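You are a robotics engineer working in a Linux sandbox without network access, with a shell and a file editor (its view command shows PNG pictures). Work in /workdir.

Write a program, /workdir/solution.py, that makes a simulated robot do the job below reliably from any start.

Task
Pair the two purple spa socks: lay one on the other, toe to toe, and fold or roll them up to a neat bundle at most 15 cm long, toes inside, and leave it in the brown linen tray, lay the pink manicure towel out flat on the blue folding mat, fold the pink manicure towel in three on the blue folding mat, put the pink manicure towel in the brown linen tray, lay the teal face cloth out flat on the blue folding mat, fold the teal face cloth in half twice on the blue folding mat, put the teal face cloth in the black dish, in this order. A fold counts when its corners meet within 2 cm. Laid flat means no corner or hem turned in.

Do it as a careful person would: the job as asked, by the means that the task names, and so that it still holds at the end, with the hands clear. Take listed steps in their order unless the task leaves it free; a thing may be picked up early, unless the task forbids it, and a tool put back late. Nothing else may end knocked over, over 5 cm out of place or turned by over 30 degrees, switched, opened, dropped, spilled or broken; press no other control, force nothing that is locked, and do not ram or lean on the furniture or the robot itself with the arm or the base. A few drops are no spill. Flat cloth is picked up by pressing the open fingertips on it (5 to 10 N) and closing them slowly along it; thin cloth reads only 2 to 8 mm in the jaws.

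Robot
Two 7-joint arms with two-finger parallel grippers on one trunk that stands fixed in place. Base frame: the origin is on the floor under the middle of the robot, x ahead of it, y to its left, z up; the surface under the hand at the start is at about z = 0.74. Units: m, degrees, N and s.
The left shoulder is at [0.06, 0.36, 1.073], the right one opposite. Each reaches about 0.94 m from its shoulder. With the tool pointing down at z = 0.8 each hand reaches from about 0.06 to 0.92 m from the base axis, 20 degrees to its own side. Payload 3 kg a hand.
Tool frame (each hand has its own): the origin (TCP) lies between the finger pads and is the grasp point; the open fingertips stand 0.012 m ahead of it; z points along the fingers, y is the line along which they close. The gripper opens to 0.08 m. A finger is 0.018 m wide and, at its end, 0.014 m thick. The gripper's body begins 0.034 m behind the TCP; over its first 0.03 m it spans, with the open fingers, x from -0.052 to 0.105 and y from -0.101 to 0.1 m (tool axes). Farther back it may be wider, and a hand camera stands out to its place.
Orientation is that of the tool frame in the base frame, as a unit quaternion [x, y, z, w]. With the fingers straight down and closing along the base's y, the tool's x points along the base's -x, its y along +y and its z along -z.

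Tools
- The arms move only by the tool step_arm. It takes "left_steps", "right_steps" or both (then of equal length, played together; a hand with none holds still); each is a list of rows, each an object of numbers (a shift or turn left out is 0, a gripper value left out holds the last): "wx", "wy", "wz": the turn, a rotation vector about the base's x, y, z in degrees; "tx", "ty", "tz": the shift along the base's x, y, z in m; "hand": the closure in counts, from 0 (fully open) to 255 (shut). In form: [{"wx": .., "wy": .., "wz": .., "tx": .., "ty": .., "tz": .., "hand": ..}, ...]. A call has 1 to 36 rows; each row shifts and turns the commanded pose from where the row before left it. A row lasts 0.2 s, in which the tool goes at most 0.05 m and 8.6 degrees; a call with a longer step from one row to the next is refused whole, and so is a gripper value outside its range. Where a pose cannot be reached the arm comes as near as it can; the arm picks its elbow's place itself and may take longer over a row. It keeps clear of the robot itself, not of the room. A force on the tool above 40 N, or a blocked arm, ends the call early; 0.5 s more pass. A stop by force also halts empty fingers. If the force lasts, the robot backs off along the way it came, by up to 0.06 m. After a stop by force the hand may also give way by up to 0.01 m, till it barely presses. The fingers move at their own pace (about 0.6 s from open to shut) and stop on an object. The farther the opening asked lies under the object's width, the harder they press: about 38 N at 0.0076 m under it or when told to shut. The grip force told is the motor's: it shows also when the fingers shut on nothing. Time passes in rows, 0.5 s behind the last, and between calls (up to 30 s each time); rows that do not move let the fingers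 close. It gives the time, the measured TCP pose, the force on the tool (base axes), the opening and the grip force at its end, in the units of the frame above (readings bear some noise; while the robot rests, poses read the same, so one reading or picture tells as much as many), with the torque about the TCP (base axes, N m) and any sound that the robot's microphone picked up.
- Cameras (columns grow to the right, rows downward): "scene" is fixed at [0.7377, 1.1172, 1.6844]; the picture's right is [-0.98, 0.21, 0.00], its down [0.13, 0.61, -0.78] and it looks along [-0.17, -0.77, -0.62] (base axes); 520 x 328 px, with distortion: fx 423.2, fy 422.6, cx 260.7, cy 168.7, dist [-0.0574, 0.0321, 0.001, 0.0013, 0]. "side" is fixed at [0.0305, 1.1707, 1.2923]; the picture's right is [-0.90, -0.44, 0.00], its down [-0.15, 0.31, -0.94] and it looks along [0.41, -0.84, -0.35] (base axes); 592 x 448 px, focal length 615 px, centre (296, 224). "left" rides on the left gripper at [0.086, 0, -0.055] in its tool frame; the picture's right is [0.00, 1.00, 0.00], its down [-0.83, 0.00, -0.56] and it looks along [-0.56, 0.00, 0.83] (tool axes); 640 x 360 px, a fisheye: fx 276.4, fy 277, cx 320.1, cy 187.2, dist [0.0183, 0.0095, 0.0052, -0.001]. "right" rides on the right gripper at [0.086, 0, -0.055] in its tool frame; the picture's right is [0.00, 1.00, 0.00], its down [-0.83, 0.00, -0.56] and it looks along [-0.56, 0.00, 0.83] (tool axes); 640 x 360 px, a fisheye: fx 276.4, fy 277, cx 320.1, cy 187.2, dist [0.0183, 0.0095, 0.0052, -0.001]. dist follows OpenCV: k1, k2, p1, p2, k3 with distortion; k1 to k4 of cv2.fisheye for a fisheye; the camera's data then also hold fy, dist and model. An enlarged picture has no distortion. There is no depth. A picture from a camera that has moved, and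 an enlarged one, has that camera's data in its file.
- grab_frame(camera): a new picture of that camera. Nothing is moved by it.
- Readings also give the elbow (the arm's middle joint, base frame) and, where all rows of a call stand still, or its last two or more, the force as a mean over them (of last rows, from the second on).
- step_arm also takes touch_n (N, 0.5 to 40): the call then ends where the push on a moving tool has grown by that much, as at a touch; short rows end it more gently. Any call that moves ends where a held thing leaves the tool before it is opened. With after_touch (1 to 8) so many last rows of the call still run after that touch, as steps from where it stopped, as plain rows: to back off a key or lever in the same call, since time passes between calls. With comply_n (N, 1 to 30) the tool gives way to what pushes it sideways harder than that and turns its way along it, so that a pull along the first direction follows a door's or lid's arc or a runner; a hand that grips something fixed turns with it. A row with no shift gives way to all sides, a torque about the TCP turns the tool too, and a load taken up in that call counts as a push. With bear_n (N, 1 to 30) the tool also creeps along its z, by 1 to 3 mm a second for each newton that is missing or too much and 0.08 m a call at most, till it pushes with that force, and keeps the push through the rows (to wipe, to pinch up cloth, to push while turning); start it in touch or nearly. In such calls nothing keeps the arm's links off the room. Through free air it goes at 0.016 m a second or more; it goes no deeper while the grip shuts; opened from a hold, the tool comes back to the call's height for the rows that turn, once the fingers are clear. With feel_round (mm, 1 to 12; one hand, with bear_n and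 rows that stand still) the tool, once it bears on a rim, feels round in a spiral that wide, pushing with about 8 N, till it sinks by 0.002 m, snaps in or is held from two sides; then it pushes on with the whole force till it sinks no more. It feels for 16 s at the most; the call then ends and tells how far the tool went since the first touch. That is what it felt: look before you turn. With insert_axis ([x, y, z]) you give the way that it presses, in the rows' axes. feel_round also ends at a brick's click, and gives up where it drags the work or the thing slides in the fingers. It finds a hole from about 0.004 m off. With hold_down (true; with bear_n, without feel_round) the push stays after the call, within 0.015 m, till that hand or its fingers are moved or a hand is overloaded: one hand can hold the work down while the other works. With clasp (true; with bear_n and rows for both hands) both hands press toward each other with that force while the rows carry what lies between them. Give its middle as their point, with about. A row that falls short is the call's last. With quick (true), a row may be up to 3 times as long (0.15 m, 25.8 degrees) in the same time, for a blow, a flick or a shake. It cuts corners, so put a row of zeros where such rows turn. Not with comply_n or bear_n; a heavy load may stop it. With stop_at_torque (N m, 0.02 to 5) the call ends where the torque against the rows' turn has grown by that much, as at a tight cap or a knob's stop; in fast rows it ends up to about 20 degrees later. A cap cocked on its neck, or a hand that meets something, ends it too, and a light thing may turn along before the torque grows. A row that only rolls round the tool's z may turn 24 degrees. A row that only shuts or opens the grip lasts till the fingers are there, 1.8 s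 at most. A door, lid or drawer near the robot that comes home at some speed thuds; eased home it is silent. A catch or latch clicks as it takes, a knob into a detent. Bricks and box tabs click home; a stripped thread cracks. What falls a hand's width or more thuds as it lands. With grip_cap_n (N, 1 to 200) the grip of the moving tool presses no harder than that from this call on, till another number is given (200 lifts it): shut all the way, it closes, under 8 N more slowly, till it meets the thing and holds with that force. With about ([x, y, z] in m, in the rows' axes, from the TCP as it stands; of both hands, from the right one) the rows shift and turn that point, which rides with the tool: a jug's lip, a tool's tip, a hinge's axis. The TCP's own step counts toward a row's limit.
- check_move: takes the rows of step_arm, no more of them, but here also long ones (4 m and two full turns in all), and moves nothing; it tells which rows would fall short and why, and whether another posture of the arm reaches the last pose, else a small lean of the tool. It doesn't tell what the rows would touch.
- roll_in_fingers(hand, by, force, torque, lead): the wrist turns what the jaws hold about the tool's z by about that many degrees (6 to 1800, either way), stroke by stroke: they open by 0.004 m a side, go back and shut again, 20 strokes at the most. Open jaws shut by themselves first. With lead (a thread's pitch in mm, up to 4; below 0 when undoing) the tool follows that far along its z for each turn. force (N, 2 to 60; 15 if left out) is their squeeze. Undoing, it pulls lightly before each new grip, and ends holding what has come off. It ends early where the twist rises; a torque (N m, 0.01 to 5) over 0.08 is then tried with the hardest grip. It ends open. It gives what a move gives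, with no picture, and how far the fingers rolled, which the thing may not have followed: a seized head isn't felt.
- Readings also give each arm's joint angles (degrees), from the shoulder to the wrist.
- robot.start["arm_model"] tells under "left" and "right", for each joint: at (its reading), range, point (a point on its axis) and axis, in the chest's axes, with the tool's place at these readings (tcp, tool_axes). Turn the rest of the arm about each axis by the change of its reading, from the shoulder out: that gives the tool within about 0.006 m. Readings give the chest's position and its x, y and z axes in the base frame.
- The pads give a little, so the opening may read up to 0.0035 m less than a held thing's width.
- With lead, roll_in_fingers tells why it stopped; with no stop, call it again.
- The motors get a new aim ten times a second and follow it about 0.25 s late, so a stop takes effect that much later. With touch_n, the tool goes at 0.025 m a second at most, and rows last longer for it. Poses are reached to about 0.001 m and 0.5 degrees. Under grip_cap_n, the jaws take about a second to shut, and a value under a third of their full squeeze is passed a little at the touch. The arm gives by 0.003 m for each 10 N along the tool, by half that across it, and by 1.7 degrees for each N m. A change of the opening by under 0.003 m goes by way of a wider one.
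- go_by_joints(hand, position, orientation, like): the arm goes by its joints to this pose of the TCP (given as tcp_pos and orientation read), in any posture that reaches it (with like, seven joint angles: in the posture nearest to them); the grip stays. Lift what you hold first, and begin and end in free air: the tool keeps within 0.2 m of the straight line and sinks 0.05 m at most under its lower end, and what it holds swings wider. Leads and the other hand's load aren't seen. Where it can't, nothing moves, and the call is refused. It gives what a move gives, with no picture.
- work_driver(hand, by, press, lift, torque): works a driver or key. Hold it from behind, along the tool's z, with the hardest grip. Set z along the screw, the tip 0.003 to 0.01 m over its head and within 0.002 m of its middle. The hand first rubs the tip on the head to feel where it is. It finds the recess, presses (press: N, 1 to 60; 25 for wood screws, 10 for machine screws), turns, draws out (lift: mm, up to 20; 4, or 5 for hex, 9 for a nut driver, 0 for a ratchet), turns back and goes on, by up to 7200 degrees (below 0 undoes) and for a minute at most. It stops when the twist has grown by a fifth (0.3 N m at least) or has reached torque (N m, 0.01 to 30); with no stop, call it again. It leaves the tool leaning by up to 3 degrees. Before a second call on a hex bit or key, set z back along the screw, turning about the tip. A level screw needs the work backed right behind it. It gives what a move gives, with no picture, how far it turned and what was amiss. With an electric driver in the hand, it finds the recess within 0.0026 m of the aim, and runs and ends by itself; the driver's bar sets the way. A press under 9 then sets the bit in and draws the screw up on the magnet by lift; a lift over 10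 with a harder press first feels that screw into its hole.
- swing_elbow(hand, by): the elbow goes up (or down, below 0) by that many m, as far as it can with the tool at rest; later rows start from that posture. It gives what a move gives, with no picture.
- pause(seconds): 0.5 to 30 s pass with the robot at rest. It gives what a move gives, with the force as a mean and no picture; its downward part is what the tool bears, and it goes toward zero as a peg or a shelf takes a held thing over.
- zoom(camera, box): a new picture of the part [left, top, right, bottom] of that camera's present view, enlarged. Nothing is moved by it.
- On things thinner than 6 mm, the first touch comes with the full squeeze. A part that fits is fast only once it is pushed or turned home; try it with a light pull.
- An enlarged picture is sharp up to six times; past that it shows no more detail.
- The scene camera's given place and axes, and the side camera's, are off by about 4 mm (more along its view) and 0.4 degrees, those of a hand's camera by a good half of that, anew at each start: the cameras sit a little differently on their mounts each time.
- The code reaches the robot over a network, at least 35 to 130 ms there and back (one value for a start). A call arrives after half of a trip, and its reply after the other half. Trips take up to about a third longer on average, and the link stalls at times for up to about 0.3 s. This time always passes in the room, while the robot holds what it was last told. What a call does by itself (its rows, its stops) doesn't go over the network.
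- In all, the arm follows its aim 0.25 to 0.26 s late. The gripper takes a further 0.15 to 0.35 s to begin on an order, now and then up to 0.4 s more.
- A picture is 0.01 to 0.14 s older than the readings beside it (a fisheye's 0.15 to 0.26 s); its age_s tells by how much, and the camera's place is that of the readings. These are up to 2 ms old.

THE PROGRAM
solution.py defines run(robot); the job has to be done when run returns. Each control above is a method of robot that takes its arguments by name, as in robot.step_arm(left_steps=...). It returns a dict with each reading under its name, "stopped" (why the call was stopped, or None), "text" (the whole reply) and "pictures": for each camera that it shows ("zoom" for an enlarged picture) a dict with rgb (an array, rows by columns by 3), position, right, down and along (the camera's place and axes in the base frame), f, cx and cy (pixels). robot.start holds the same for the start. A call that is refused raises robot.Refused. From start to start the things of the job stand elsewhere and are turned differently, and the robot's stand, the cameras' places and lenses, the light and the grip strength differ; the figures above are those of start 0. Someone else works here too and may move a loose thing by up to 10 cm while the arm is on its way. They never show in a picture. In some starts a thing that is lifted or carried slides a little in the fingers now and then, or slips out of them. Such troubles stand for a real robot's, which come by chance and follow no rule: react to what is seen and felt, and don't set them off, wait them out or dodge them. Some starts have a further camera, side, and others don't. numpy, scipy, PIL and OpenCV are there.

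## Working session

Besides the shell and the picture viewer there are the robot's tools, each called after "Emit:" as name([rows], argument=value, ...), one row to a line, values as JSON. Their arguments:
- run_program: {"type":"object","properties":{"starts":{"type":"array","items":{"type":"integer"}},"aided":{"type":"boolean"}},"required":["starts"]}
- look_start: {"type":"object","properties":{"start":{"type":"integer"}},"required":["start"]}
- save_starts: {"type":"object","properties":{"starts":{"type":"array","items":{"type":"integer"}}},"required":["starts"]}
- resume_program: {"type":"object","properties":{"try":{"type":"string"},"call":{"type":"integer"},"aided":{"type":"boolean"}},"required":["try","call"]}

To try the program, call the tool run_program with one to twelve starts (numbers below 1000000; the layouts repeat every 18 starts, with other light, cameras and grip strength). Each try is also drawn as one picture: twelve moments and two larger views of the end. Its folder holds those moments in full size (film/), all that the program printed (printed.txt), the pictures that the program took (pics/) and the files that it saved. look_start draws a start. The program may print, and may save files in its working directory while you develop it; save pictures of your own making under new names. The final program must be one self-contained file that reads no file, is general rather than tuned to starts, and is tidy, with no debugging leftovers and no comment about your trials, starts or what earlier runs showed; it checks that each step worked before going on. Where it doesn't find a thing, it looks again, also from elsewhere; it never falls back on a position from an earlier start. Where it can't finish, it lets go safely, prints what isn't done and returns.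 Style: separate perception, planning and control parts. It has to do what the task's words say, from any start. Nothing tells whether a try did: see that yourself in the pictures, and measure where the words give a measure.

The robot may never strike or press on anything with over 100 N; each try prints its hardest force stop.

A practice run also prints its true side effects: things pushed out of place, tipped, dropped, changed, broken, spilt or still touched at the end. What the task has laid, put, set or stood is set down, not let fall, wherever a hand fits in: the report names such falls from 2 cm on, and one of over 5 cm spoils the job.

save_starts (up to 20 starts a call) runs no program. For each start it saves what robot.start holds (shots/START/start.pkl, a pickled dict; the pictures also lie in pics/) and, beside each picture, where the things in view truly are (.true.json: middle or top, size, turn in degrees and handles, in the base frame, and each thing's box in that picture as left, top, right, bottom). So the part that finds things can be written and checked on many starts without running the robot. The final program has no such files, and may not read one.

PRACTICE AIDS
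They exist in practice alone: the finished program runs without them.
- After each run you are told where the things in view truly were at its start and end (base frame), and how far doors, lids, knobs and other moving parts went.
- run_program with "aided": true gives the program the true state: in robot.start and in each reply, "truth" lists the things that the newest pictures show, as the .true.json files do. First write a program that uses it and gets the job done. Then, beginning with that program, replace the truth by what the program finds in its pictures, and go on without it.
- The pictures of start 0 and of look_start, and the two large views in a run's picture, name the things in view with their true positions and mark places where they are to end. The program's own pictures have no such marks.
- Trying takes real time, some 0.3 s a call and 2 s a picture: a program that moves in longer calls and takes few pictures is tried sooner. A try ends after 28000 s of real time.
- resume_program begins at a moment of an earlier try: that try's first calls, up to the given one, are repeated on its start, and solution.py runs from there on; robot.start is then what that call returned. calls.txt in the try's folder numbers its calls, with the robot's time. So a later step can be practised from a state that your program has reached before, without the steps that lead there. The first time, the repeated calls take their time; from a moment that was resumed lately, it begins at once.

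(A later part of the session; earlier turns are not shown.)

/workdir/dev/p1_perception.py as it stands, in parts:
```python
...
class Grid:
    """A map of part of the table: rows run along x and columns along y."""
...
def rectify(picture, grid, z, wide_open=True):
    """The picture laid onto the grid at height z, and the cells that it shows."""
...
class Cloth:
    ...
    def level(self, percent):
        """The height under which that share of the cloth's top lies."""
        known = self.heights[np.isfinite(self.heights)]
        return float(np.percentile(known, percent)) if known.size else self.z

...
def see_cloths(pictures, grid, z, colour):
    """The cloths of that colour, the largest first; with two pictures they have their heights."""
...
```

Emit:
run_program(starts=[0,1,2,3,4,5,7,9,12,13,15,17], aided=true)

```text
start 0: the program ran to its end; ended at 453 s after 270 calls; force stops 0; side effects: none; picture: runs/014_start0/film.png
truly, at the start (base frame, m): brown linen tray top [0.469, -0.494, 0.744], turned 6.0 degrees; purple spa sock middle [0.521, 0.444, 0.743]; purple spa sock middle [0.52, 0.319, 0.743]; pink manicure towel middle [0.761, 0.143, 0.763]; blue folding mat top [0.48, -0.03, 0.743], turned -90.0 degrees; teal face cloth middle [0.805, -0.108, 0.759]; black dish top [0.798, -0.37, 0.744], turned 60.0 degrees; brown linen tray middle [0.469, -0.494, 0.755], turned 6.0 degrees; black dish middle [0.798, -0.37, 0.752], turned 60.0 degrees
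truly, at the end (base frame, m): brown linen tray top [0.469, -0.494, 0.744], turned 6.0 degrees; purple spa sock middle [0.418, -0.441, 0.771]; purple spa sock middle [0.414, -0.436, 0.772]; pink manicure towel middle [0.532, -0.491, 0.755]; blue folding mat top [0.48, -0.03, 0.743], turned -90.0 degrees; teal face cloth middle [0.805, -0.108, 0.759]; black dish top [0.798, -0.37, 0.744], turned 60.0 degrees; brown linen tray middle [0.469, -0.494, 0.755], turned 6.0 degrees

start 1: the program ran to its end; ended at 513 s after 310 calls; force stops 0; side effects: none; picture: runs/014_start1/film.png
truly, at the start (base frame, m): brown linen tray top [0.425, -0.445, 0.744], turned -90.0 degrees; purple spa sock middle [0.471, 0.444, 0.743]; purple spa sock middle [0.469, 0.319, 0.743]; pink manicure towel middle [0.711, 0.144, 0.763]; blue folding mat top [0.43, -0.03, 0.743], turned -90.0 degrees; teal face cloth middle [0.704, -0.082, 0.758]; black dish top [0.79, -0.332, 0.744], turned 136.0 degrees; black dish middle [0.79, -0.332, 0.752], turned 136.0 degrees; brown linen tray middle [0.425, -0.445, 0.755], turned -90.0 degrees
truly, at the end (base frame, m): brown linen tray top [0.425, -0.445, 0.744], turned -90.0 degrees; purple spa sock middle [0.471, 0.444, 0.743]; purple spa sock middle [0.469, 0.319, 0.743]; pink manicure towel middle [0.712, 0.143, 0.761]; blue folding mat top [0.43, -0.03, 0.743], turned -90.0 degrees; teal face cloth middle [0.379, 0.023, 0.757]; black dish top [0.79, -0.332, 0.744], turned 136.0 degrees; brown linen tray middle [0.425, -0.445, 0.755], turned -90.0 degrees

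start 2: the program ran to its end; ended at 427 s after 262 calls; force stops 0; side effects: none; picture: runs/014_start2/film.png
truly, at the start (base frame, m): brown linen tray top [0.457, -0.391, 0.744], turned -179.0 degrees; purple spa sock middle [0.521, 0.494, 0.743]; purple spa sock middle [0.519, 0.369, 0.743]; pink manicure towel middle [0.818, 0.236, 0.762]; blue folding mat top [0.48, 0.02, 0.743], turned -90.0 degrees; teal face cloth middle [0.793, -0.073, 0.757]; black dish top [0.815, -0.354, 0.744], turned -90.0 degrees; brown linen tray middle [0.457, -0.391, 0.755], turned -179.0 degrees
truly, at the end (base frame, m): brown linen tray top [0.455, -0.41, 0.744], turned -180.0 degrees; purple spa sock middle [0.383, -0.342, 0.768]; purple spa sock middle [0.38, -0.331, 0.764]; pink manicure towel middle [0.522, -0.404, 0.755]; blue folding mat top [0.48, 0.02, 0.743], turned -90.0 degrees; teal face cloth middle [0.793, -0.073, 0.757]; black dish top [0.815, -0.354, 0.744], turned -90.0 degrees; brown linen tray middle [0.455, -0.41, 0.755], turned -180.0 degrees

start 3: the program ran to its end; ended at 523 s after 294 calls; force stops 0; side effects: none; picture: runs/014_start3/film.png
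truly, at the start (base frame, m): brown linen tray top [0.425, -0.545, 0.744], turned -90.0 degrees; purple spa sock middle [0.471, 0.344, 0.743]; purple spa sock middle [0.469, 0.219, 0.743]; pink manicure towel middle [0.711, 0.044, 0.763]; blue folding mat top [0.43, -0.13, 0.743], turned -90.0 degrees; teal face cloth middle [0.718, -0.185, 0.757]; black dish top [0.782, -0.42, 0.744], turned 93.0 degrees; brown linen tray middle [0.425, -0.545, 0.755], turned -90.0 degrees; black dish middle [0.782, -0.42, 0.752], turned 93.0 degrees
truly, at the end (base frame, m): brown linen tray top [0.425, -0.545, 0.744], turned -90.0 degrees; purple spa sock middle [0.471, 0.344, 0.743]; purple spa sock middle [0.469, 0.219, 0.743]; pink manicure towel middle [0.712, 0.043, 0.761]; blue folding mat top [0.43, -0.13, 0.743], turned -90.0 degrees; teal face cloth middle [0.413, -0.109, 0.756]; black dish top [0.782, -0.42, 0.744], turned 93.0 degrees; brown linen tray middle [0.425, -0.545, 0.755], turned -90.0 degrees

start 4: the program ran to its end; ended at 553 s after 326 calls; force stops 0; side effects: none; picture: runs/014_start4/film.png
truly, at the start (base frame, m): brown linen tray top [0.425, -0.445, 0.744], turned -90.0 degrees; purple spa sock middle [0.471, 0.444, 0.743]; purple spa sock middle [0.47, 0.319, 0.743]; pink manicure towel middle [0.711, 0.143, 0.763]; blue folding mat top [0.43, -0.03, 0.743], turned -90.0 degrees; teal face cloth middle [0.725, -0.109, 0.759]; black dish top [0.751, -0.37, 0.744], turned -158.0 degrees; brown linen tray middle [0.425, -0.445, 0.755], turned -90.0 degrees
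truly, at the end (base frame, m): brown linen tray top [0.425, -0.445, 0.744], turned -90.0 degrees; purple spa sock middle [0.381, -0.39, 0.767]; purple spa sock middle [0.378, -0.383, 0.766]; pink manicure towel middle [0.459, -0.015, 0.747]; blue folding mat top [0.43, -0.03, 0.743], turned -90.0 degrees; teal face cloth middle [0.725, -0.109, 0.759]; black dish top [0.751, -0.37, 0.744], turned -158.0 degrees; brown linen tray middle [0.425, -0.445, 0.755], turned -90.0 degrees

start 5: the program ran to its end; ended at 352 s after 220 calls; force stops 0; side effects: none; picture: runs/014_start5/film.png
truly, at the start (base frame, m): brown linen tray top [0.425, -0.445, 0.744], turned -90.0 degrees; purple spa sock middle [0.471, 0.444, 0.743]; purple spa sock middle [0.469, 0.319, 0.743]; pink manicure towel middle [0.711, 0.144, 0.763]; blue folding mat top [0.43, -0.03, 0.743], turned -90.0 degrees; teal face cloth middle [0.73, -0.114, 0.758]; black dish top [0.754, -0.412, 0.744], turned -109.0 degrees; brown linen tray middle [0.425, -0.445, 0.755], turned -90.0 degrees
truly, at the end (base frame, m): brown linen tray top [0.425, -0.445, 0.744], turned -90.0 degrees; purple spa sock middle [0.471, 0.444, 0.743]; purple spa sock middle [0.469, 0.319, 0.743]; pink manicure towel middle [0.711, 0.143, 0.762]; blue folding mat top [0.43, -0.03, 0.743], turned -90.0 degrees; teal face cloth middle [0.375, -0.148, 0.756]; black dish top [0.754, -0.412, 0.744], turned -109.0 degrees; brown linen tray middle [0.425, -0.445, 0.755], turned -90.0 degrees

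start 7: the program ran to its end; ended at 555 s after 340 calls; force stops 0; side effects: none; picture: runs/014_start7/film.png
truly, at the start (base frame, m): brown linen tray top [0.432, -0.414, 0.744], turned -180.0 degrees; purple spa sock middle [0.521, 0.494, 0.743]; purple spa sock middle [0.519, 0.369, 0.743]; pink manicure towel middle [0.761, 0.194, 0.763]; blue folding mat top [0.48, 0.02, 0.743], turned -90.0 degrees; teal face cloth middle [0.754, -0.056, 0.757]; black dish top [0.804, -0.343, 0.744], turned 165.0 degrees; black dish middle [0.804, -0.343, 0.752], turned 165.0 degrees; brown linen tray middle [0.432, -0.414, 0.755], turned -180.0 degrees
truly, at the end (base frame, m): brown linen tray top [0.432, -0.414, 0.744], turned -180.0 degrees; purple spa sock middle [0.521, 0.494, 0.743]; purple spa sock middle [0.519, 0.369, 0.743]; pink manicure towel middle [0.761, 0.194, 0.763]; blue folding mat top [0.48, 0.02, 0.743], turned -90.0 degrees; teal face cloth middle [0.515, -0.001, 0.747]; black dish top [0.804, -0.343, 0.744], turned 165.0 degrees; brown linen tray middle [0.432, -0.414, 0.755], turned -180.0 degrees

start 9: the program ran to its end; ended at 369 s after 232 calls; force stops 0; side effects: none; picture: runs/014_start9/film.png
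truly, at the start (base frame, m): brown linen tray top [0.425, -0.445, 0.744], turned -90.0 degrees; purple spa sock middle [0.471, 0.444, 0.743]; purple spa sock middle [0.47, 0.319, 0.743]; pink manicure towel middle [0.773, 0.175, 0.762]; blue folding mat top [0.43, -0.03, 0.743], turned -90.0 degrees; teal face cloth middle [0.775, -0.064, 0.757]; black dish top [0.725, -0.402, 0.744], turned 14.0 degrees; brown linen tray middle [0.425, -0.445, 0.755], turned -90.0 degrees
truly, at the end (base frame, m): brown linen tray top [0.425, -0.445, 0.744], turned -90.0 degrees; purple spa sock middle [0.471, 0.444, 0.743]; purple spa sock middle [0.47, 0.319, 0.743]; pink manicure towel middle [0.773, 0.175, 0.762]; blue folding mat top [0.43, -0.03, 0.743], turned -90.0 degrees; teal face cloth middle [0.393, 0.002, 0.76]; black dish top [0.725, -0.402, 0.744], turned 14.0 degrees; brown linen tray middle [0.425, -0.445, 0.755], turned -90.0 degrees

start 12: the program ran to its end; ended at 549 s after 300 calls; force stops 0; side effects: none; picture: runs/014_start12/film.png
truly, at the start (base frame, m): brown linen tray top [0.425, -0.495, 0.744], turned -90.0 degrees; purple spa sock middle [0.471, 0.394, 0.743]; purple spa sock middle [0.469, 0.269, 0.743]; pink manicure towel middle [0.77, 0.108, 0.763]; blue folding mat top [0.43, -0.08, 0.743], turned -90.0 degrees; teal face cloth middle [0.763, -0.182, 0.757]; black dish top [0.756, -0.463, 0.744], turned -158.0 degrees; brown linen tray middle [0.425, -0.495, 0.755], turned -90.0 degrees; black dish middle [0.756, -0.463, 0.752], turned -158.0 degrees
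truly, at the end (base frame, m): brown linen tray top [0.425, -0.495, 0.744], turned -90.0 degrees; purple spa sock middle [0.314, 0.255, 0.749]; purple spa sock middle [0.471, 0.299, 0.747]; pink manicure towel middle [0.77, 0.108, 0.763]; blue folding mat top [0.43, -0.08, 0.743], turned -90.0 degrees; teal face cloth middle [0.763, -0.182, 0.757]; black dish top [0.756, -0.463, 0.744], turned -158.0 degrees; brown linen tray middle [0.425, -0.495, 0.755], turned -90.0 degrees

start 13: the program ran to its end; ended at 545 s after 328 calls; force stops 0; side effects: none; picture: runs/014_start13/film.png
truly, at the start (base frame, m): brown linen tray top [0.481, -0.552, 0.744], turned -92.0 degrees; purple spa sock middle [0.521, 0.394, 0.743]; purple spa sock middle [0.52, 0.269, 0.743]; pink manicure towel middle [0.761, 0.093, 0.763]; blue folding mat top [0.48, -0.08, 0.743], turned -90.0 degrees; teal face cloth middle [0.771, -0.164, 0.757]; black dish top [0.843, -0.431, 0.744], turned -9.0 degrees; brown linen tray middle [0.481, -0.552, 0.755], turned -92.0 degrees; black dish middle [0.843, -0.431, 0.752], turned -9.0 degrees
truly, at the end (base frame, m): brown linen tray top [0.481, -0.552, 0.744], turned -92.0 degrees; purple spa sock middle [0.521, 0.394, 0.743]; purple spa sock middle [0.52, 0.269, 0.743]; pink manicure towel middle [0.762, 0.091, 0.761]; blue folding mat top [0.48, -0.08, 0.743], turned -90.0 degrees; teal face cloth middle [0.39, -0.058, 0.756]; black dish top [0.843, -0.431, 0.744], turned -9.0 degrees; brown linen tray middle [0.481, -0.552, 0.755], turned -92.0 degrees

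start 15: the program ran to its end; ended at 554 s after 323 calls; force stops 0; side effects: none; picture: runs/014_start15/film.png
truly, at the start (base frame, m): brown linen tray top [0.475, -0.495, 0.744], turned -90.0 degrees; purple spa sock middle [0.521, 0.394, 0.743]; purple spa sock middle [0.52, 0.269, 0.743]; pink manicure towel middle [0.761, 0.093, 0.763]; blue folding mat top [0.48, -0.08, 0.743], turned -90.0 degrees; teal face cloth middle [0.745, -0.145, 0.757]; black dish top [0.836, -0.426, 0.744], turned 90.0 degrees; brown linen tray middle [0.475, -0.495, 0.755], turned -90.0 degrees
truly, at the end (base frame, m): brown linen tray top [0.475, -0.495, 0.744], turned -90.0 degrees; purple spa sock middle [0.521, 0.394, 0.743]; purple spa sock middle [0.52, 0.269, 0.743]; pink manicure towel middle [0.762, 0.091, 0.761]; blue folding mat top [0.48, -0.08, 0.743], turned -90.0 degrees; teal face cloth middle [0.476, -0.067, 0.75]; black dish top [0.836, -0.426, 0.744], turned 90.0 degrees; brown linen tray middle [0.475, -0.495, 0.755], turned -90.0 degrees

start 17: the program ran to its end; ended at 332 s after 198 calls; force stops 0; side effects: none; picture: runs/014_start17/film.png
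truly, at the start (base frame, m): brown linen tray top [0.425, -0.495, 0.744], turned -90.0 degrees; purple spa sock middle [0.471, 0.394, 0.743]; purple spa sock middle [0.47, 0.269, 0.743]; pink manicure towel middle [0.758, 0.119, 0.761]; blue folding mat top [0.43, -0.08, 0.743], turned -90.0 degrees; teal face cloth middle [0.72, -0.129, 0.756]; black dish top [0.739, -0.41, 0.744], turned -70.0 degrees; brown linen tray middle [0.425, -0.495, 0.755], turned -90.0 degrees; black dish middle [0.739, -0.41, 0.752], turned -70.0 degrees
truly, at the end (base frame, m): brown linen tray top [0.425, -0.495, 0.744], turned -90.0 degrees; purple spa sock middle [0.471, 0.394, 0.743]; purple spa sock middle [0.47, 0.269, 0.743]; pink manicure towel middle [0.758, 0.119, 0.761]; blue folding mat top [0.43, -0.08, 0.743], turned -90.0 degrees; teal face cloth middle [0.456, -0.056, 0.758]; black dish top [0.739, -0.41, 0.744], turned -70.0 degrees; brown linen tray middle [0.425, -0.495, 0.755], turned -90.0 degrees
```

```bash
cd /workdir/runs; for s in 1 3 5 7 9 13 15 17; do echo "== $s"; grep -E "RESULT|FLAT|Error|CARRY|UNFIN" 014_start$s/log.txt | cut -c1-170; done
```

```text
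== 1
[242|667s] FLAT -4.0
[291|808s] RESULT folded skew -4.0 0.1815
[291|808s] CARRY midx 0
[320|911s] RESULT carry midx mat True 0.1815 0.1993 [0.153 0.089 0.22  0.144] [ 0.011 -0.028] None
[434|1179s] FLAT 0.0
[482|1327s] RESULT folded skew 0.0 0.1854
[482|1327s] CARRY corner 0
[510|1427s] RESULT carry corner mat True 0.1854 0.1923 [0.119 0.15  0.141 0.203] [0.029 0.012] None
== 3
[160|422s] FLAT 0.0
[210|546s] RESULT folded skew 0.0 0.1815
[210|546s] CARRY midy 0
[245|657s] RESULT carry midy mat True 0.1815 0.1626 [0.132 0.119 0.16  0.132] [ 0.005 -0.004] None
[442|1223s] FLAT -2.5
[493|1404s] RESULT folded skew -2.5 0.181
[493|1404s] CARRY spine 0
[518|1492s] RESULT carry spine mat True 0.181 0.1782 [0.131 0.133 0.143 0.134] [-0.01   0.001] None
== 5
[90|243s] FLAT -2.5
[138|356s] RESULT folded skew -2.5 0.1808
[138|356s] CARRY midd 0
[168|474s] RESULT carry midd mat True 0.1808 0.1994 [0.147 0.115 0.223 0.129] [ 0.002 -0.037] None
[275|796s] FLAT -4.0
[324|930s] RESULT folded skew -4.0 0.1802
[324|930s] CARRY side 0
[348|997s] RESULT carry side mat True 0.1802 0.1775 [0.129 0.147 0.141 0.13 ] [ 0.003 -0.005] None
== 7
[435|1217s] FLAT -4.0
    o=t.lay_flat(); note('FLAT',skew)
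    if self.arms.state['clock']>540: raise RuntimeError('time cap')
RuntimeError: time cap
== 9
[92|237s] FLAT 0.0
[141|356s] RESULT folded skew 0.0 0.1826
[141|356s] CARRY spine 0
[164|426s] RESULT carry spine mat True 0.1826 0.1753 [0.13  0.135 0.142 0.134] [-0.017  0.005] None
[288|762s] FLAT -2.5
[334|883s] RESULT folded skew -2.5 0.181
[334|883s] CARRY midy 0
[366|971s] RESULT carry midy mat True 0.181 0.1782 [0.118 0.156 0.19  0.108] [ 0.019 -0.031] None
== 13
[177|545s] FLAT -2.5
[232|684s] RESULT folded skew -2.5 0.1874
[232|684s] CARRY side 0
[258|760s] RESULT carry side mat True 0.1874 0.1814 [0.146 0.153 0.138 0.133] [-0.007  0.005] None
[499|1522s] FLAT -4.0
    if self.arms.state['clock']>540: raise RuntimeError('time cap')
RuntimeError: time cap
== 15
[154|417s] FLAT -4.0
[208|563s] RESULT folded skew -4.0 0.1827
[208|563s] CARRY midx 0
[236|650s] RESULT carry midx mat True 0.1827 0.1571 [0.13  0.139 0.102 0.136] [-0.003  0.002] None
[528|1593s] FLAT 0.0
    if self.arms.state['clock']>540: raise RuntimeError('time cap')
RuntimeError: time cap
== 17
[72|191s] FLAT 0.0
[124|302s] RESULT folded skew 0.0 0.1788
[124|302s] CARRY midy 0
[151|400s] RESULT carry midy mat True 0.1788 0.1635 [0.143 0.1   0.165 0.126] [0.006 0.013] None
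[252|680s] FLAT -2.5
[307|817s] RESULT folded skew -2.5 0.1793
[307|817s] CARRY spine 0
[329|884s] RESULT carry spine mat True 0.1793 0.1734 [0.13  0.132 0.137 0.131] [-0.012  0.001] None
```

```bash
cd /workdir/runs; cut -c1-230 014_start17/log.txt | head -120
```

```text
[8|22s] offset left -0.0033552226677537027 [ 0.432  -0.0825] 0.474 0.33299999999999996
[12|32s] pic 1 teal_look
[12|32s] TRUE teal [[[0.742, -0.226, 0.744], [0.778, 0.0, 0.743], [0.681, -0.04, 0.748], [0.666, -0.24, 0.765]]]
[12|32s] flat? 0.386 [0.222 0.192 0.172 0.1  ] stray 0.0201 ridge 0.0415 base 0.7539 [0, 97, 35, 3, 0]
[22|55s] pinch {'right': (0.7596, 0.0033, 33.9, 7.1)}
[40|105s] pic 2 teal_unfurled
[40|105s] TRUE teal [[[0.355, -0.03, 0.746], [0.495, -0.121, 0.748], [0.493, 0.147, 0.746], [0.389, 0.125, 0.746]]]
[40|105s] flat? 0.481 [0.322 0.133 0.15  0.202] stray 0.0332 ridge 0.0321 base 0.7487 [79, 90, 19, 7, 0]
[50|128s] pinch {'left': (0.7604, 0.0038, 34.0, 7.0), 'right': (0.7604, 0.0039, 33.4, 6.8)}
[57|152s] laying 0.214 -66 [-1. -0.]
[72|190s] pic 3 teal_spread
[72|190s] TRUE teal [[[0.548, -0.14, 0.746], [0.558, 0.117, 0.746], [0.305, 0.125, 0.746], [0.295, -0.122, 0.75]]]
[72|190s] flat? 0.976 [0.258 0.256 0.256 0.259] stray 0.0042 ridge 0.0052 base 0.7450 [92, 86, 86, 38]
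[72|191s] off place [-0.0112 -0.0044] 0.02595783978793134
[72|191s] FLAT 0.0
[86|220s] pinch {'left': (0.7602, 0.0047, 33.8, 7.4), 'right': (0.7599, 0.0076, 11.8, 11.5)}
[100|250s] elbow left 0.192 [-80.9, -53.0, 92.1, 97.4, 55.2, 105.7, 4.7]
[102|253s]   now 0.043 [-113.1, -17.2, 145.7, 101.0, 21.2, 84.6, 26.5]
[102|253s] elbow right 0.293 [60.8, -70.7, -57.1, 143.0, -52.6, 92.6, 0.3]
[105|255s]   now 0.033 [-4.2, -31.9, -10.4, 147.9, -6.1, 63.6, -40.4]
[105|255s] pic 4 teal_fold
[105|255s] TRUE teal [[[0.55, -0.138, 0.76], [0.558, -0.021, 0.762], [0.302, -0.002, 0.755], [0.294, -0.123, 0.749]]]
[105|255s] fold [ 0.0113  0.0014  0.0014 -0.0038] stray 0.0036 top 0.7540 0.7643
[113|273s] pinch {'right': (0.7604, 0.008, 29.4, 5.3)}
[124|302s] pic 5 teal_fold
[124|302s] TRUE teal [[[0.419, -0.131, 0.752], [0.415, -0.005, 0.748], [0.304, 0.0, 0.753], [0.279, -0.121, 0.755]]]
[124|302s] fold [ 0.007  -0.0034 -0.0002  0.0244] stray 0.0047 top 0.7667 0.7831
[124|302s] RESULT folded skew 0.0 0.1788
[124|302s] CARRY midy 0
[136|344s] pinch {'right': (0.7697, 0.0135, 32.5, 7.4)}
[139|361s] pic 6 carried
[151|400s] pic 7 teal_midy
[151|400s] TRUE teal [[[0.423, -0.211, 0.758], [0.425, -0.102, 0.767], [0.312, -0.091, 0.774], [0.284, -0.182, 0.746]]]
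[151|400s] RESULT carry midy mat True 0.1788 0.1635 [0.143 0.1   0.165 0.126] [0.006 0.013] None
[155|410s] pic 8 teal_look
[155|410s] TRUE teal [[[0.423, -0.211, 0.758], [0.425, -0.102, 0.767], [0.312, -0.091, 0.774], [0.284, -0.182, 0.746]]]
[155|410s] flat? 0.256 [0.146 0.098 0.167 0.128] stray 0.0102 ridge 0.0299 base 0.7685 [12, 19, 9, 1]
[170|453s] pinch {'left': (0.7809, 0.0057, 4.8, 0.4)}
[189|497s] pic 9 teal_plucked
[189|497s] TRUE teal [[[0.383, -0.175, 0.755], [0.47, -0.146, 0.76], [0.467, 0.092, 0.754], [0.361, 0.013, 0.747]]]
[189|497s] flat? 0.450 [0.224 0.175 0.197 0.161] stray 0.0225 ridge 0.0262 base 0.7536 [94, 65, 75, 73, 0, 0]
[200|530s] pinch {'left': (0.7652, 0.0038, 10.3, 8.1), 'right': (0.7605, 0.0073, 29.7, 5.7)}
[206|553s] laying 0.226 -90 [-1. -0.]
[221|597s] elbow left 0.09 [-97.7, -34.0, 123.9, 82.6, 37.6, 98.2, 24.9]
[222|599s]   now 0.048 [-112.2, -26.5, 145.7, 83.5, 26.6, 93.3, 31.1]
[222|600s] pic 10 teal_spread
[222|600s] TRUE teal [[[0.286, -0.12, 0.766], [0.459, -0.104, 0.746], [0.429, 0.148, 0.754], [0.323, 0.124, 0.761]]]
[222|600s] flat? 0.533 [0.262 0.107 0.255 0.174] stray 0.0172 ridge 0.0287 base 0.7496 [95, 48, 92, 2]
[232|620s] pinch {'left': (0.7593, 0.005, 34.4, 8.5), 'right': (0.759, 0.0048, 29.5, 5.5)}
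[235|636s] laying 0.231 -90 [1. 0.]
[250|677s] elbow left 0.127 [-90.7, -44.7, 107.7, 80.7, 49.2, 105.4, 18.9]
[252|679s]   now 0.052 [-112.1, -26.8, 145.5, 83.1, 26.7, 93.7, 30.9]
[252|680s] pic 11 teal_spread
[252|680s] TRUE teal [[[0.575, -0.126, 0.746], [0.589, 0.122, 0.756], [0.338, 0.141, 0.747], [0.324, -0.117, 0.746]]]
[252|680s] flat? 0.970 [0.253 0.257 0.259 0.255] stray 0.0066 ridge 0.0054 base 0.7464 [49, 86, 93, 82]
[252|680s] off place [0.0143 0.0053] 0.00999148096579544
[252|680s] FLAT -2.5
[265|713s] pinch {'left': (0.7602, 0.0051, 33.6, 7.9), 'right': (0.7598, 0.0118, 32.6, 8.9)}
[280|748s] elbow left 0.179 [-87.4, -54.6, 93.3, 91.8, 55.7, 108.1, 3.3]
[283|750s]   now 0.039 [-122.6, -19.5, 152.7, 95.6, 19.3, 86.7, 25.5]
[283|750s] elbow right 0.287 [60.6, -70.1, -57.0, 142.8, -52.1, 92.6, 0.4]
[285|753s]   now 0.07 [8.2, -33.7, -21.5, 147.5, -13.2, 65.2, -34.1]
[285|753s] pic 12 teal_fold
[285|753s] TRUE teal [[[0.571, -0.137, 0.758], [0.579, -0.011, 0.76], [0.326, 0.011, 0.754], [0.318, -0.114, 0.758]]]
[285|753s] fold [0.0112 0.0041 0.003  0.0035] stray 0.0030 top 0.7529 0.7614
[295|779s] pinch {'right': (0.7616, 0.008, 32.3, 6.5)}
[306|816s] elbow right 0.095 [14.7, -35.4, -27.3, 147.6, -17.0, 65.6, -30.9]
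[307|817s]   now 0.074 [9.3, -34.0, -22.4, 147.8, -13.7, 64.7, -33.7]
[307|817s] pic 13 teal_fold
[307|817s] TRUE teal [[[0.438, -0.121, 0.762], [0.441, 0.002, 0.758], [0.328, 0.013, 0.752], [0.301, -0.11, 0.764]]]
[307|817s] fold [ 0.0005  0.0045 -0.0008  0.0186] stray 0.0034 top 0.7672 0.7785
[307|817s] RESULT folded skew -2.5 0.1793
[307|817s] CARRY spine 0
[317|845s] pinch {'right': (0.767, 0.0116, 34.0, 6.6)}
[319|857s] pic 14 carried
[329|884s] pic 15 teal_spine
[329|884s] TRUE teal [[[0.511, -0.117, 0.757], [0.518, 0.001, 0.756], [0.407, 0.011, 0.759], [0.384, -0.109, 0.762]]]
[329|884s] RESULT carry spine mat True 0.1793 0.1734 [0.13  0.132 0.137 0.131] [-0.012  0.001] None
```

```bash
cd /workdir/runs; grep -n -i "corner\|true" 011_start1/log.txt | cut -c1-260 | tail -12; grep -n "truth\|corners" ../dev/e9.py | cut -c1-220 | head -20; python3 -c "
import json;print(json.dumps([t for t in json.load(open('/workdir/shots/1/pics/000_scene.true.json')) if 'teal' in t['name']]))" || ls /workdir/shots/1 /workdir/shots/1/pics
```

```text
1:[0|0s] {'dishyaw': 136.0, 'trayyaw': -90.0, 'k': 0, 'w': 0.05, 'fw': 0.05, 'two': True, 'cw': 0.06, 'by': array([1., 0.]), 'lift': 0, 'to': 0}
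9:[46|291s] taut True False 0.237
14:[75|474s] taut True False 0.179
22:[123|667s] taut True False 0.233
30:[172|888s] taut True False 0.231
36:[203|1013s] taut True True 0.238
162:        C=find_corners(cl); o=fit_outline(cl.shape); top=np.nanpercentile(cl.heights,[50,95,99.5]); share=cl.shape.area/(linen.length*linen.width); areas.append(share)
/workdir/shots/1:
pics
start.pkl

/workdir/shots/1/pics:
000_left.json
000_left.png
000_left.true.json
000_right.json
000_right.png
000_right.true.json
000_scene.json
000_scene.png
000_scene.true.json
000_side.json
000_side.png
000_side.true.jsonTraceback (most recent call last):
  File "<string>", line 2, in <module>
    import json;print(json.dumps([t for t in json.load(open('/workdir/shots/1/pics/000_scene.true.json')) if 'teal' in t['name']]))
                                                                                                                       ~^^^^^^^^
TypeError: string indices must be integers, not 'str'
```

```bash
cd /workdir; python3 -c "
import json;d=json.load(open('/workdir/shots/1/pics/000_scene.true.json'));print(type(d), list(d)[:5]);
for t in (d if isinstance(d,list) else d[list(d)[-1]]): print(t)" | cut -c1-600; cat dev/rows.py; ls runs/014_start17 | head -80; ls runs/014_start17/pics | tail -5
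```

```text
<class 'dict'> ['time_s', 'things']
{'name': 'brown linen tray', 'top': [0.425, -0.445, 0.744], 'size': [0.274, 0.304], 'yaw': -90.0}
{'name': 'purple spa sock', 'centre': [0.471, 0.444, 0.743], 'corners': [[0.311, 0.427, 0.746], [0.658, 0.47, 0.743], [0.62, 0.528, 0.747], [0.297, 0.481, 0.745]], 'top_z': 0.752, 'box': [271, 258, 384, 341]}
{'name': 'purple spa sock', 'centre': [0.469, 0.319, 0.743], 'corners': [[0.309, 0.311, 0.745], [0.657, 0.335, 0.743], [0.622, 0.395, 0.747], [0.298, 0.365, 0.745]], 'top_z': 0.752, 'box': [248, 225, 360, 300]}
{'name': 'pink manicure towel', 'centre': [0.711, 0.144, 0.763], 'corners': [[0.652, 0.048, 0.75], [0.83, 0.208, 0.752], [0.794, 0.254, 0.743], [0.64, 0.197, 0.746]], 'top_z': 0.807, 'box': [172, 201, 233, 284]}
{'name': 'blue folding mat', 'top': [0.43, -0.03, 0.743], 'size': [0.48, 0.34], 'yaw': -90.0}
{'name': 'teal face cloth', 'centre': [0.704, -0.082, 0.758], 'corners': [[0.676, -0.169, 0.751], [0.805, -0.039, 0.748], [0.799, 0.011, 0.759], [0.608, -0.15, 0.757]], 'top_z': 0.795, 'box': [152, 148, 205, 214]}
{'name': 'black dish', 'top': [0.79, -0.332, 0.744], 'size': [0.184, 0.184], 'yaw': 136.0}
{'name': 'black dish', 'centre': [0.79, -0.332, 0.752], 'size': [0.2, 0.2, 0.025], 'yaw': 136.0, 'tilt': 0, 'foot_top_z': [0.74, 0.765], 'box': [93, 106, 166, 162]}
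{'name': 'brown linen tray', 'centre': [0.425, -0.445, 0.755], 'size': [0.29, 0.32, 0.03], 'yaw': -90.0, 'tilt': 0, 'foot_top_z': [0.74, 0.77], 'box': [164, 42, 262, 118]}
import sys,glob,cv2,numpy as np,os,re
# usage: rows.py size runglob tagregex [maxcols]
size=int(sys.argv[1]); rows=[]; mc=int(sys.argv[4]) if len(sys.argv)>4 else 1900//size
for d in sorted(sum((glob.glob('/workdir/runs/'+g) for g in sys.argv[2].split(',')),[]),key=lambda d:(d.split('_')[0],int(re.findall(r'start(\d+)',d)[0]))):
    ims=[]
    for f in sorted(glob.glob(d+'/m*.png')):
        if not re.search(sys.argv[3],os.path.basename(f)): continue
        im=cv2.imread(f); k=min(size/im.shape[1],size*0.76/im.shape[0]); im=cv2.resize(im,None,fx=k,fy=k,interpolation=cv2.INTER_AREA)
        o=np.zeros((int(size*0.76)+1,size,3),np.uint8); o[:im.shape[0],:im.shape[1]]=im
        lab=re.findall(r'start(\d+)',d)[0]+' '+os.path.basename(f)[1:-4].lstrip('0')
        cv2.putText(o,lab,(3,o.shape[0]-5),0,0.42,(0,0,0),3); cv2.putText(o,lab,(3,o.shape[0]-5),0,0.42,(0,255,255),1); ims.append(o)
    if ims: rows.append(ims)
out=[]; cur=[]
for ims in rows:
    if cur and len(cur)+len(ims)>mc: out.append(cur); cur=[]
    cur+=ims
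    while len(cur)>mc: out.append(cur[:mc]); cur=cur[mc:]
out.append(cur); n=max(map(len,out))
a=np.vstack([np.hstack(r+[r[0]*0]*(n-len(r))) for r in out]); cv2.imwrite('/workdir/v/a.png',a); print(a.shape)
calls.txt
d001_wide.pkl
d002_teal.pkl
d003_teal.pkl
d004_teal.pkl
d005_teal.pkl
d006_teal.pkl
d007_teal.pkl
d008_teal.pkl
d009_teal.pkl
d010_teal.pkl
d011_teal.pkl
d012_teal.pkl
d013_teal.pkl
d014_teal.pkl
film
film.png
log.txt
m001_teal_look.png
m002_teal_unfurled.png
m003_teal_spread.png
m004_teal_fold.png
m005_teal_fold.png
m006_carried.png
m007_teal_midy.png
m008_teal_look.png
m009_teal_plucked.png
m010_teal_spread.png
m011_teal_spread.png
m012_teal_fold.png
m013_teal_fold.png
m014_carried.png
m015_teal_spine.png
pics
printed.txt
solution.py
trace.txt
222_zoom.png
229_zoom.json
229_zoom.png
231_zoom.json
231_zoom.png
```

```bash
cd /workdir; python3 dev/rows.py 316 '014_start1,014_start3,014_start5,014_start9,014_start13,014_start15,014_start17' 'fold|mid|corner|spine|side' 6
```

```text
(1687, 1896, 3)
```

View /workdir/v/a.png

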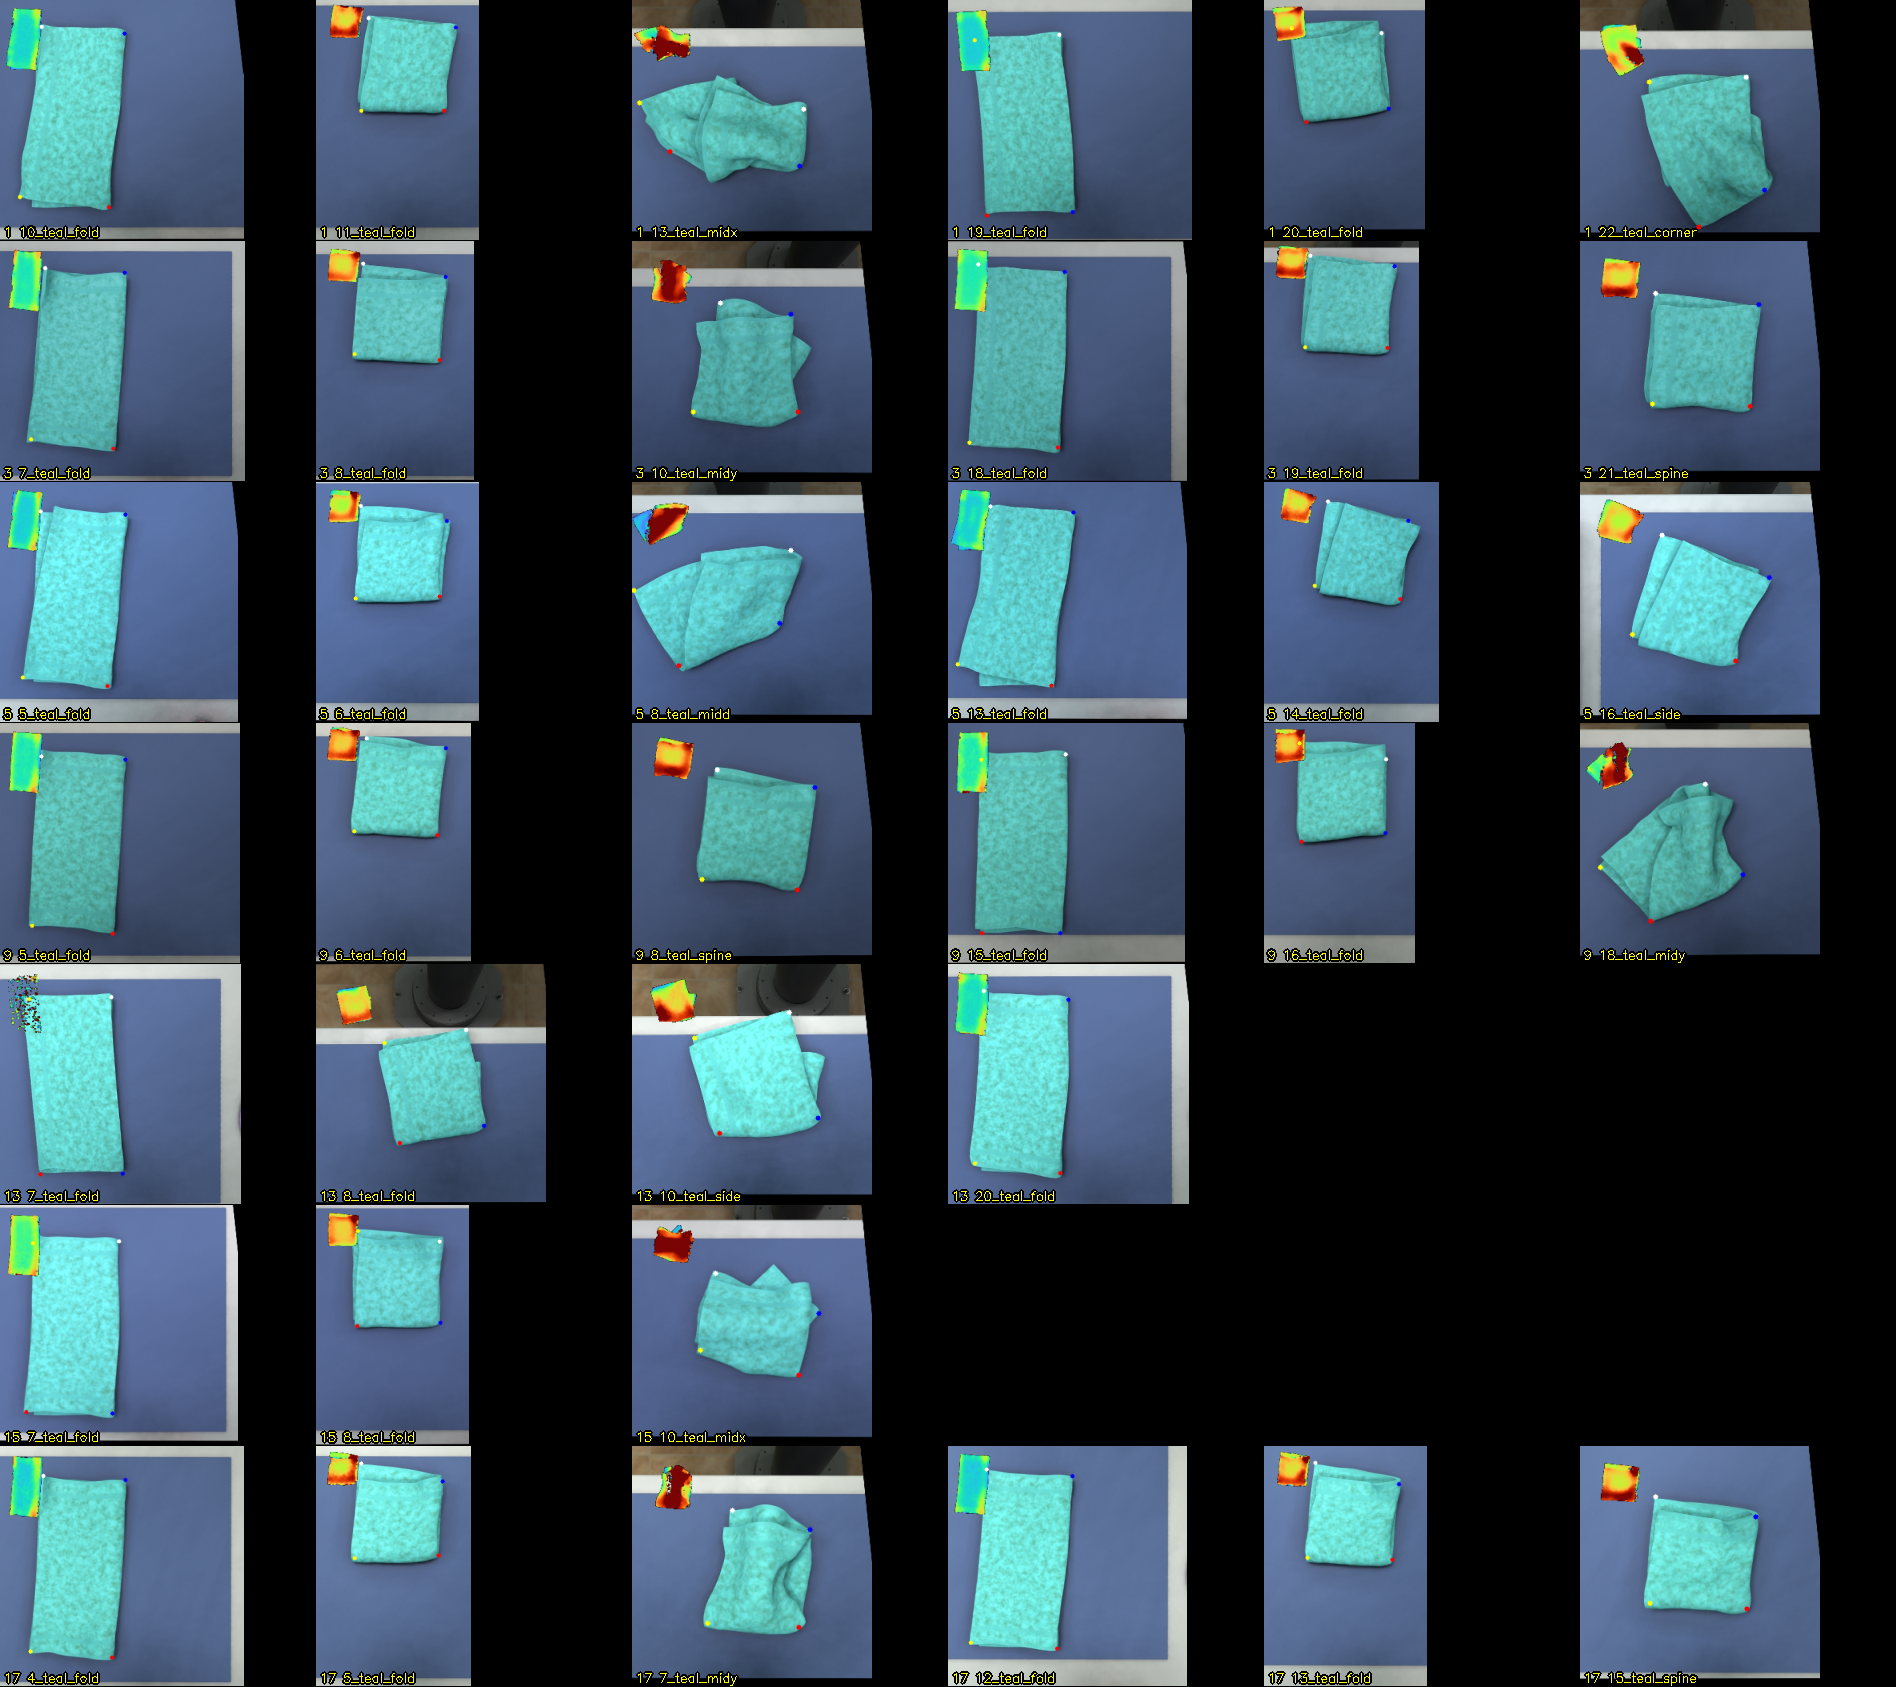

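```bash
cd /workdir/dev && cat > vc.py <<'E'
import sys,glob,pickle,re,numpy as np,cv2
sys.path.insert(0,'/workdir'); import solution as S
S.note=lambda *a:None
def items(run,colour,pat):
    ds=sorted(glob.glob(run+'/d*_%s.pkl'%colour)); out=[]; k=-1
    for l in open(run+'/log.txt'):
        if l.strip().endswith('cut off'): k+=1
        m=re.search(r'pic (\d+) %s_(\w+)'%colour,l)
        if m:
            k+=1
            if re.search(pat,m.group(2)): out.append((ds[k],m.group(1)+m.group(2)))
    return out
def crisp(im):
    g=im.astype(np.float32).mean(2); lo,hi=np.percentile(g,[30,99.5]); return np.uint8(np.clip((im.astype(np.float32)-lo*0.5)/(hi-lo*0.5)*200,0,255))
if __name__=='__main__':
    colour,pat,half,px,cols=sys.argv[2],sys.argv[3],float(sys.argv[4]),int(sys.argv[5]),int(sys.argv[6]); ims=[]
    for run in sorted(sum((glob.glob('/workdir/runs/'+g) for g in sys.argv[1].split(',')),[]),key=lambda d:(d.split('_')[0],int(re.findall(r'start(\d+)',d)[0]))):
        for f,lab in items(run,colour,pat):
            p,m,h,z=pickle.load(open(f,'rb')); c=S.see_cloths(p,S.Grid(m,np.array(h),0.001),z,colour)
            if not c or c[0].shape.length>2*half: continue
            g=S.Grid(c[0].shape.centre,half,2*half/px); im=crisp(S.rectify(p[0],g,c[0].level(30))[0]); n=int(0.02/g.cell)
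            cv2.line(im,(4,px-22),(4+n,px-22),(255,255,0),2); cv2.putText(im,re.findall(r'start(\d+)',run)[0]+' '+lab,(3,px-5),0,0.45,(255,255,0),1); ims.append(im)
    ims+=[ims[0]*0]*(-len(ims)%cols); a=np.vstack([np.hstack(ims[i:i+cols]) for i in range(0,len(ims),cols)]); cv2.imwrite('/workdir/v/a.png',a[...,::-1]); print(a.shape)
E
python3 vc.py '014_start1,014_start3,014_start5,014_start9,014_start13,014_start15,014_start17' teal 'fold|spine|side' 0.09 380 5
```

```text
(1520, 1900, 3)
```

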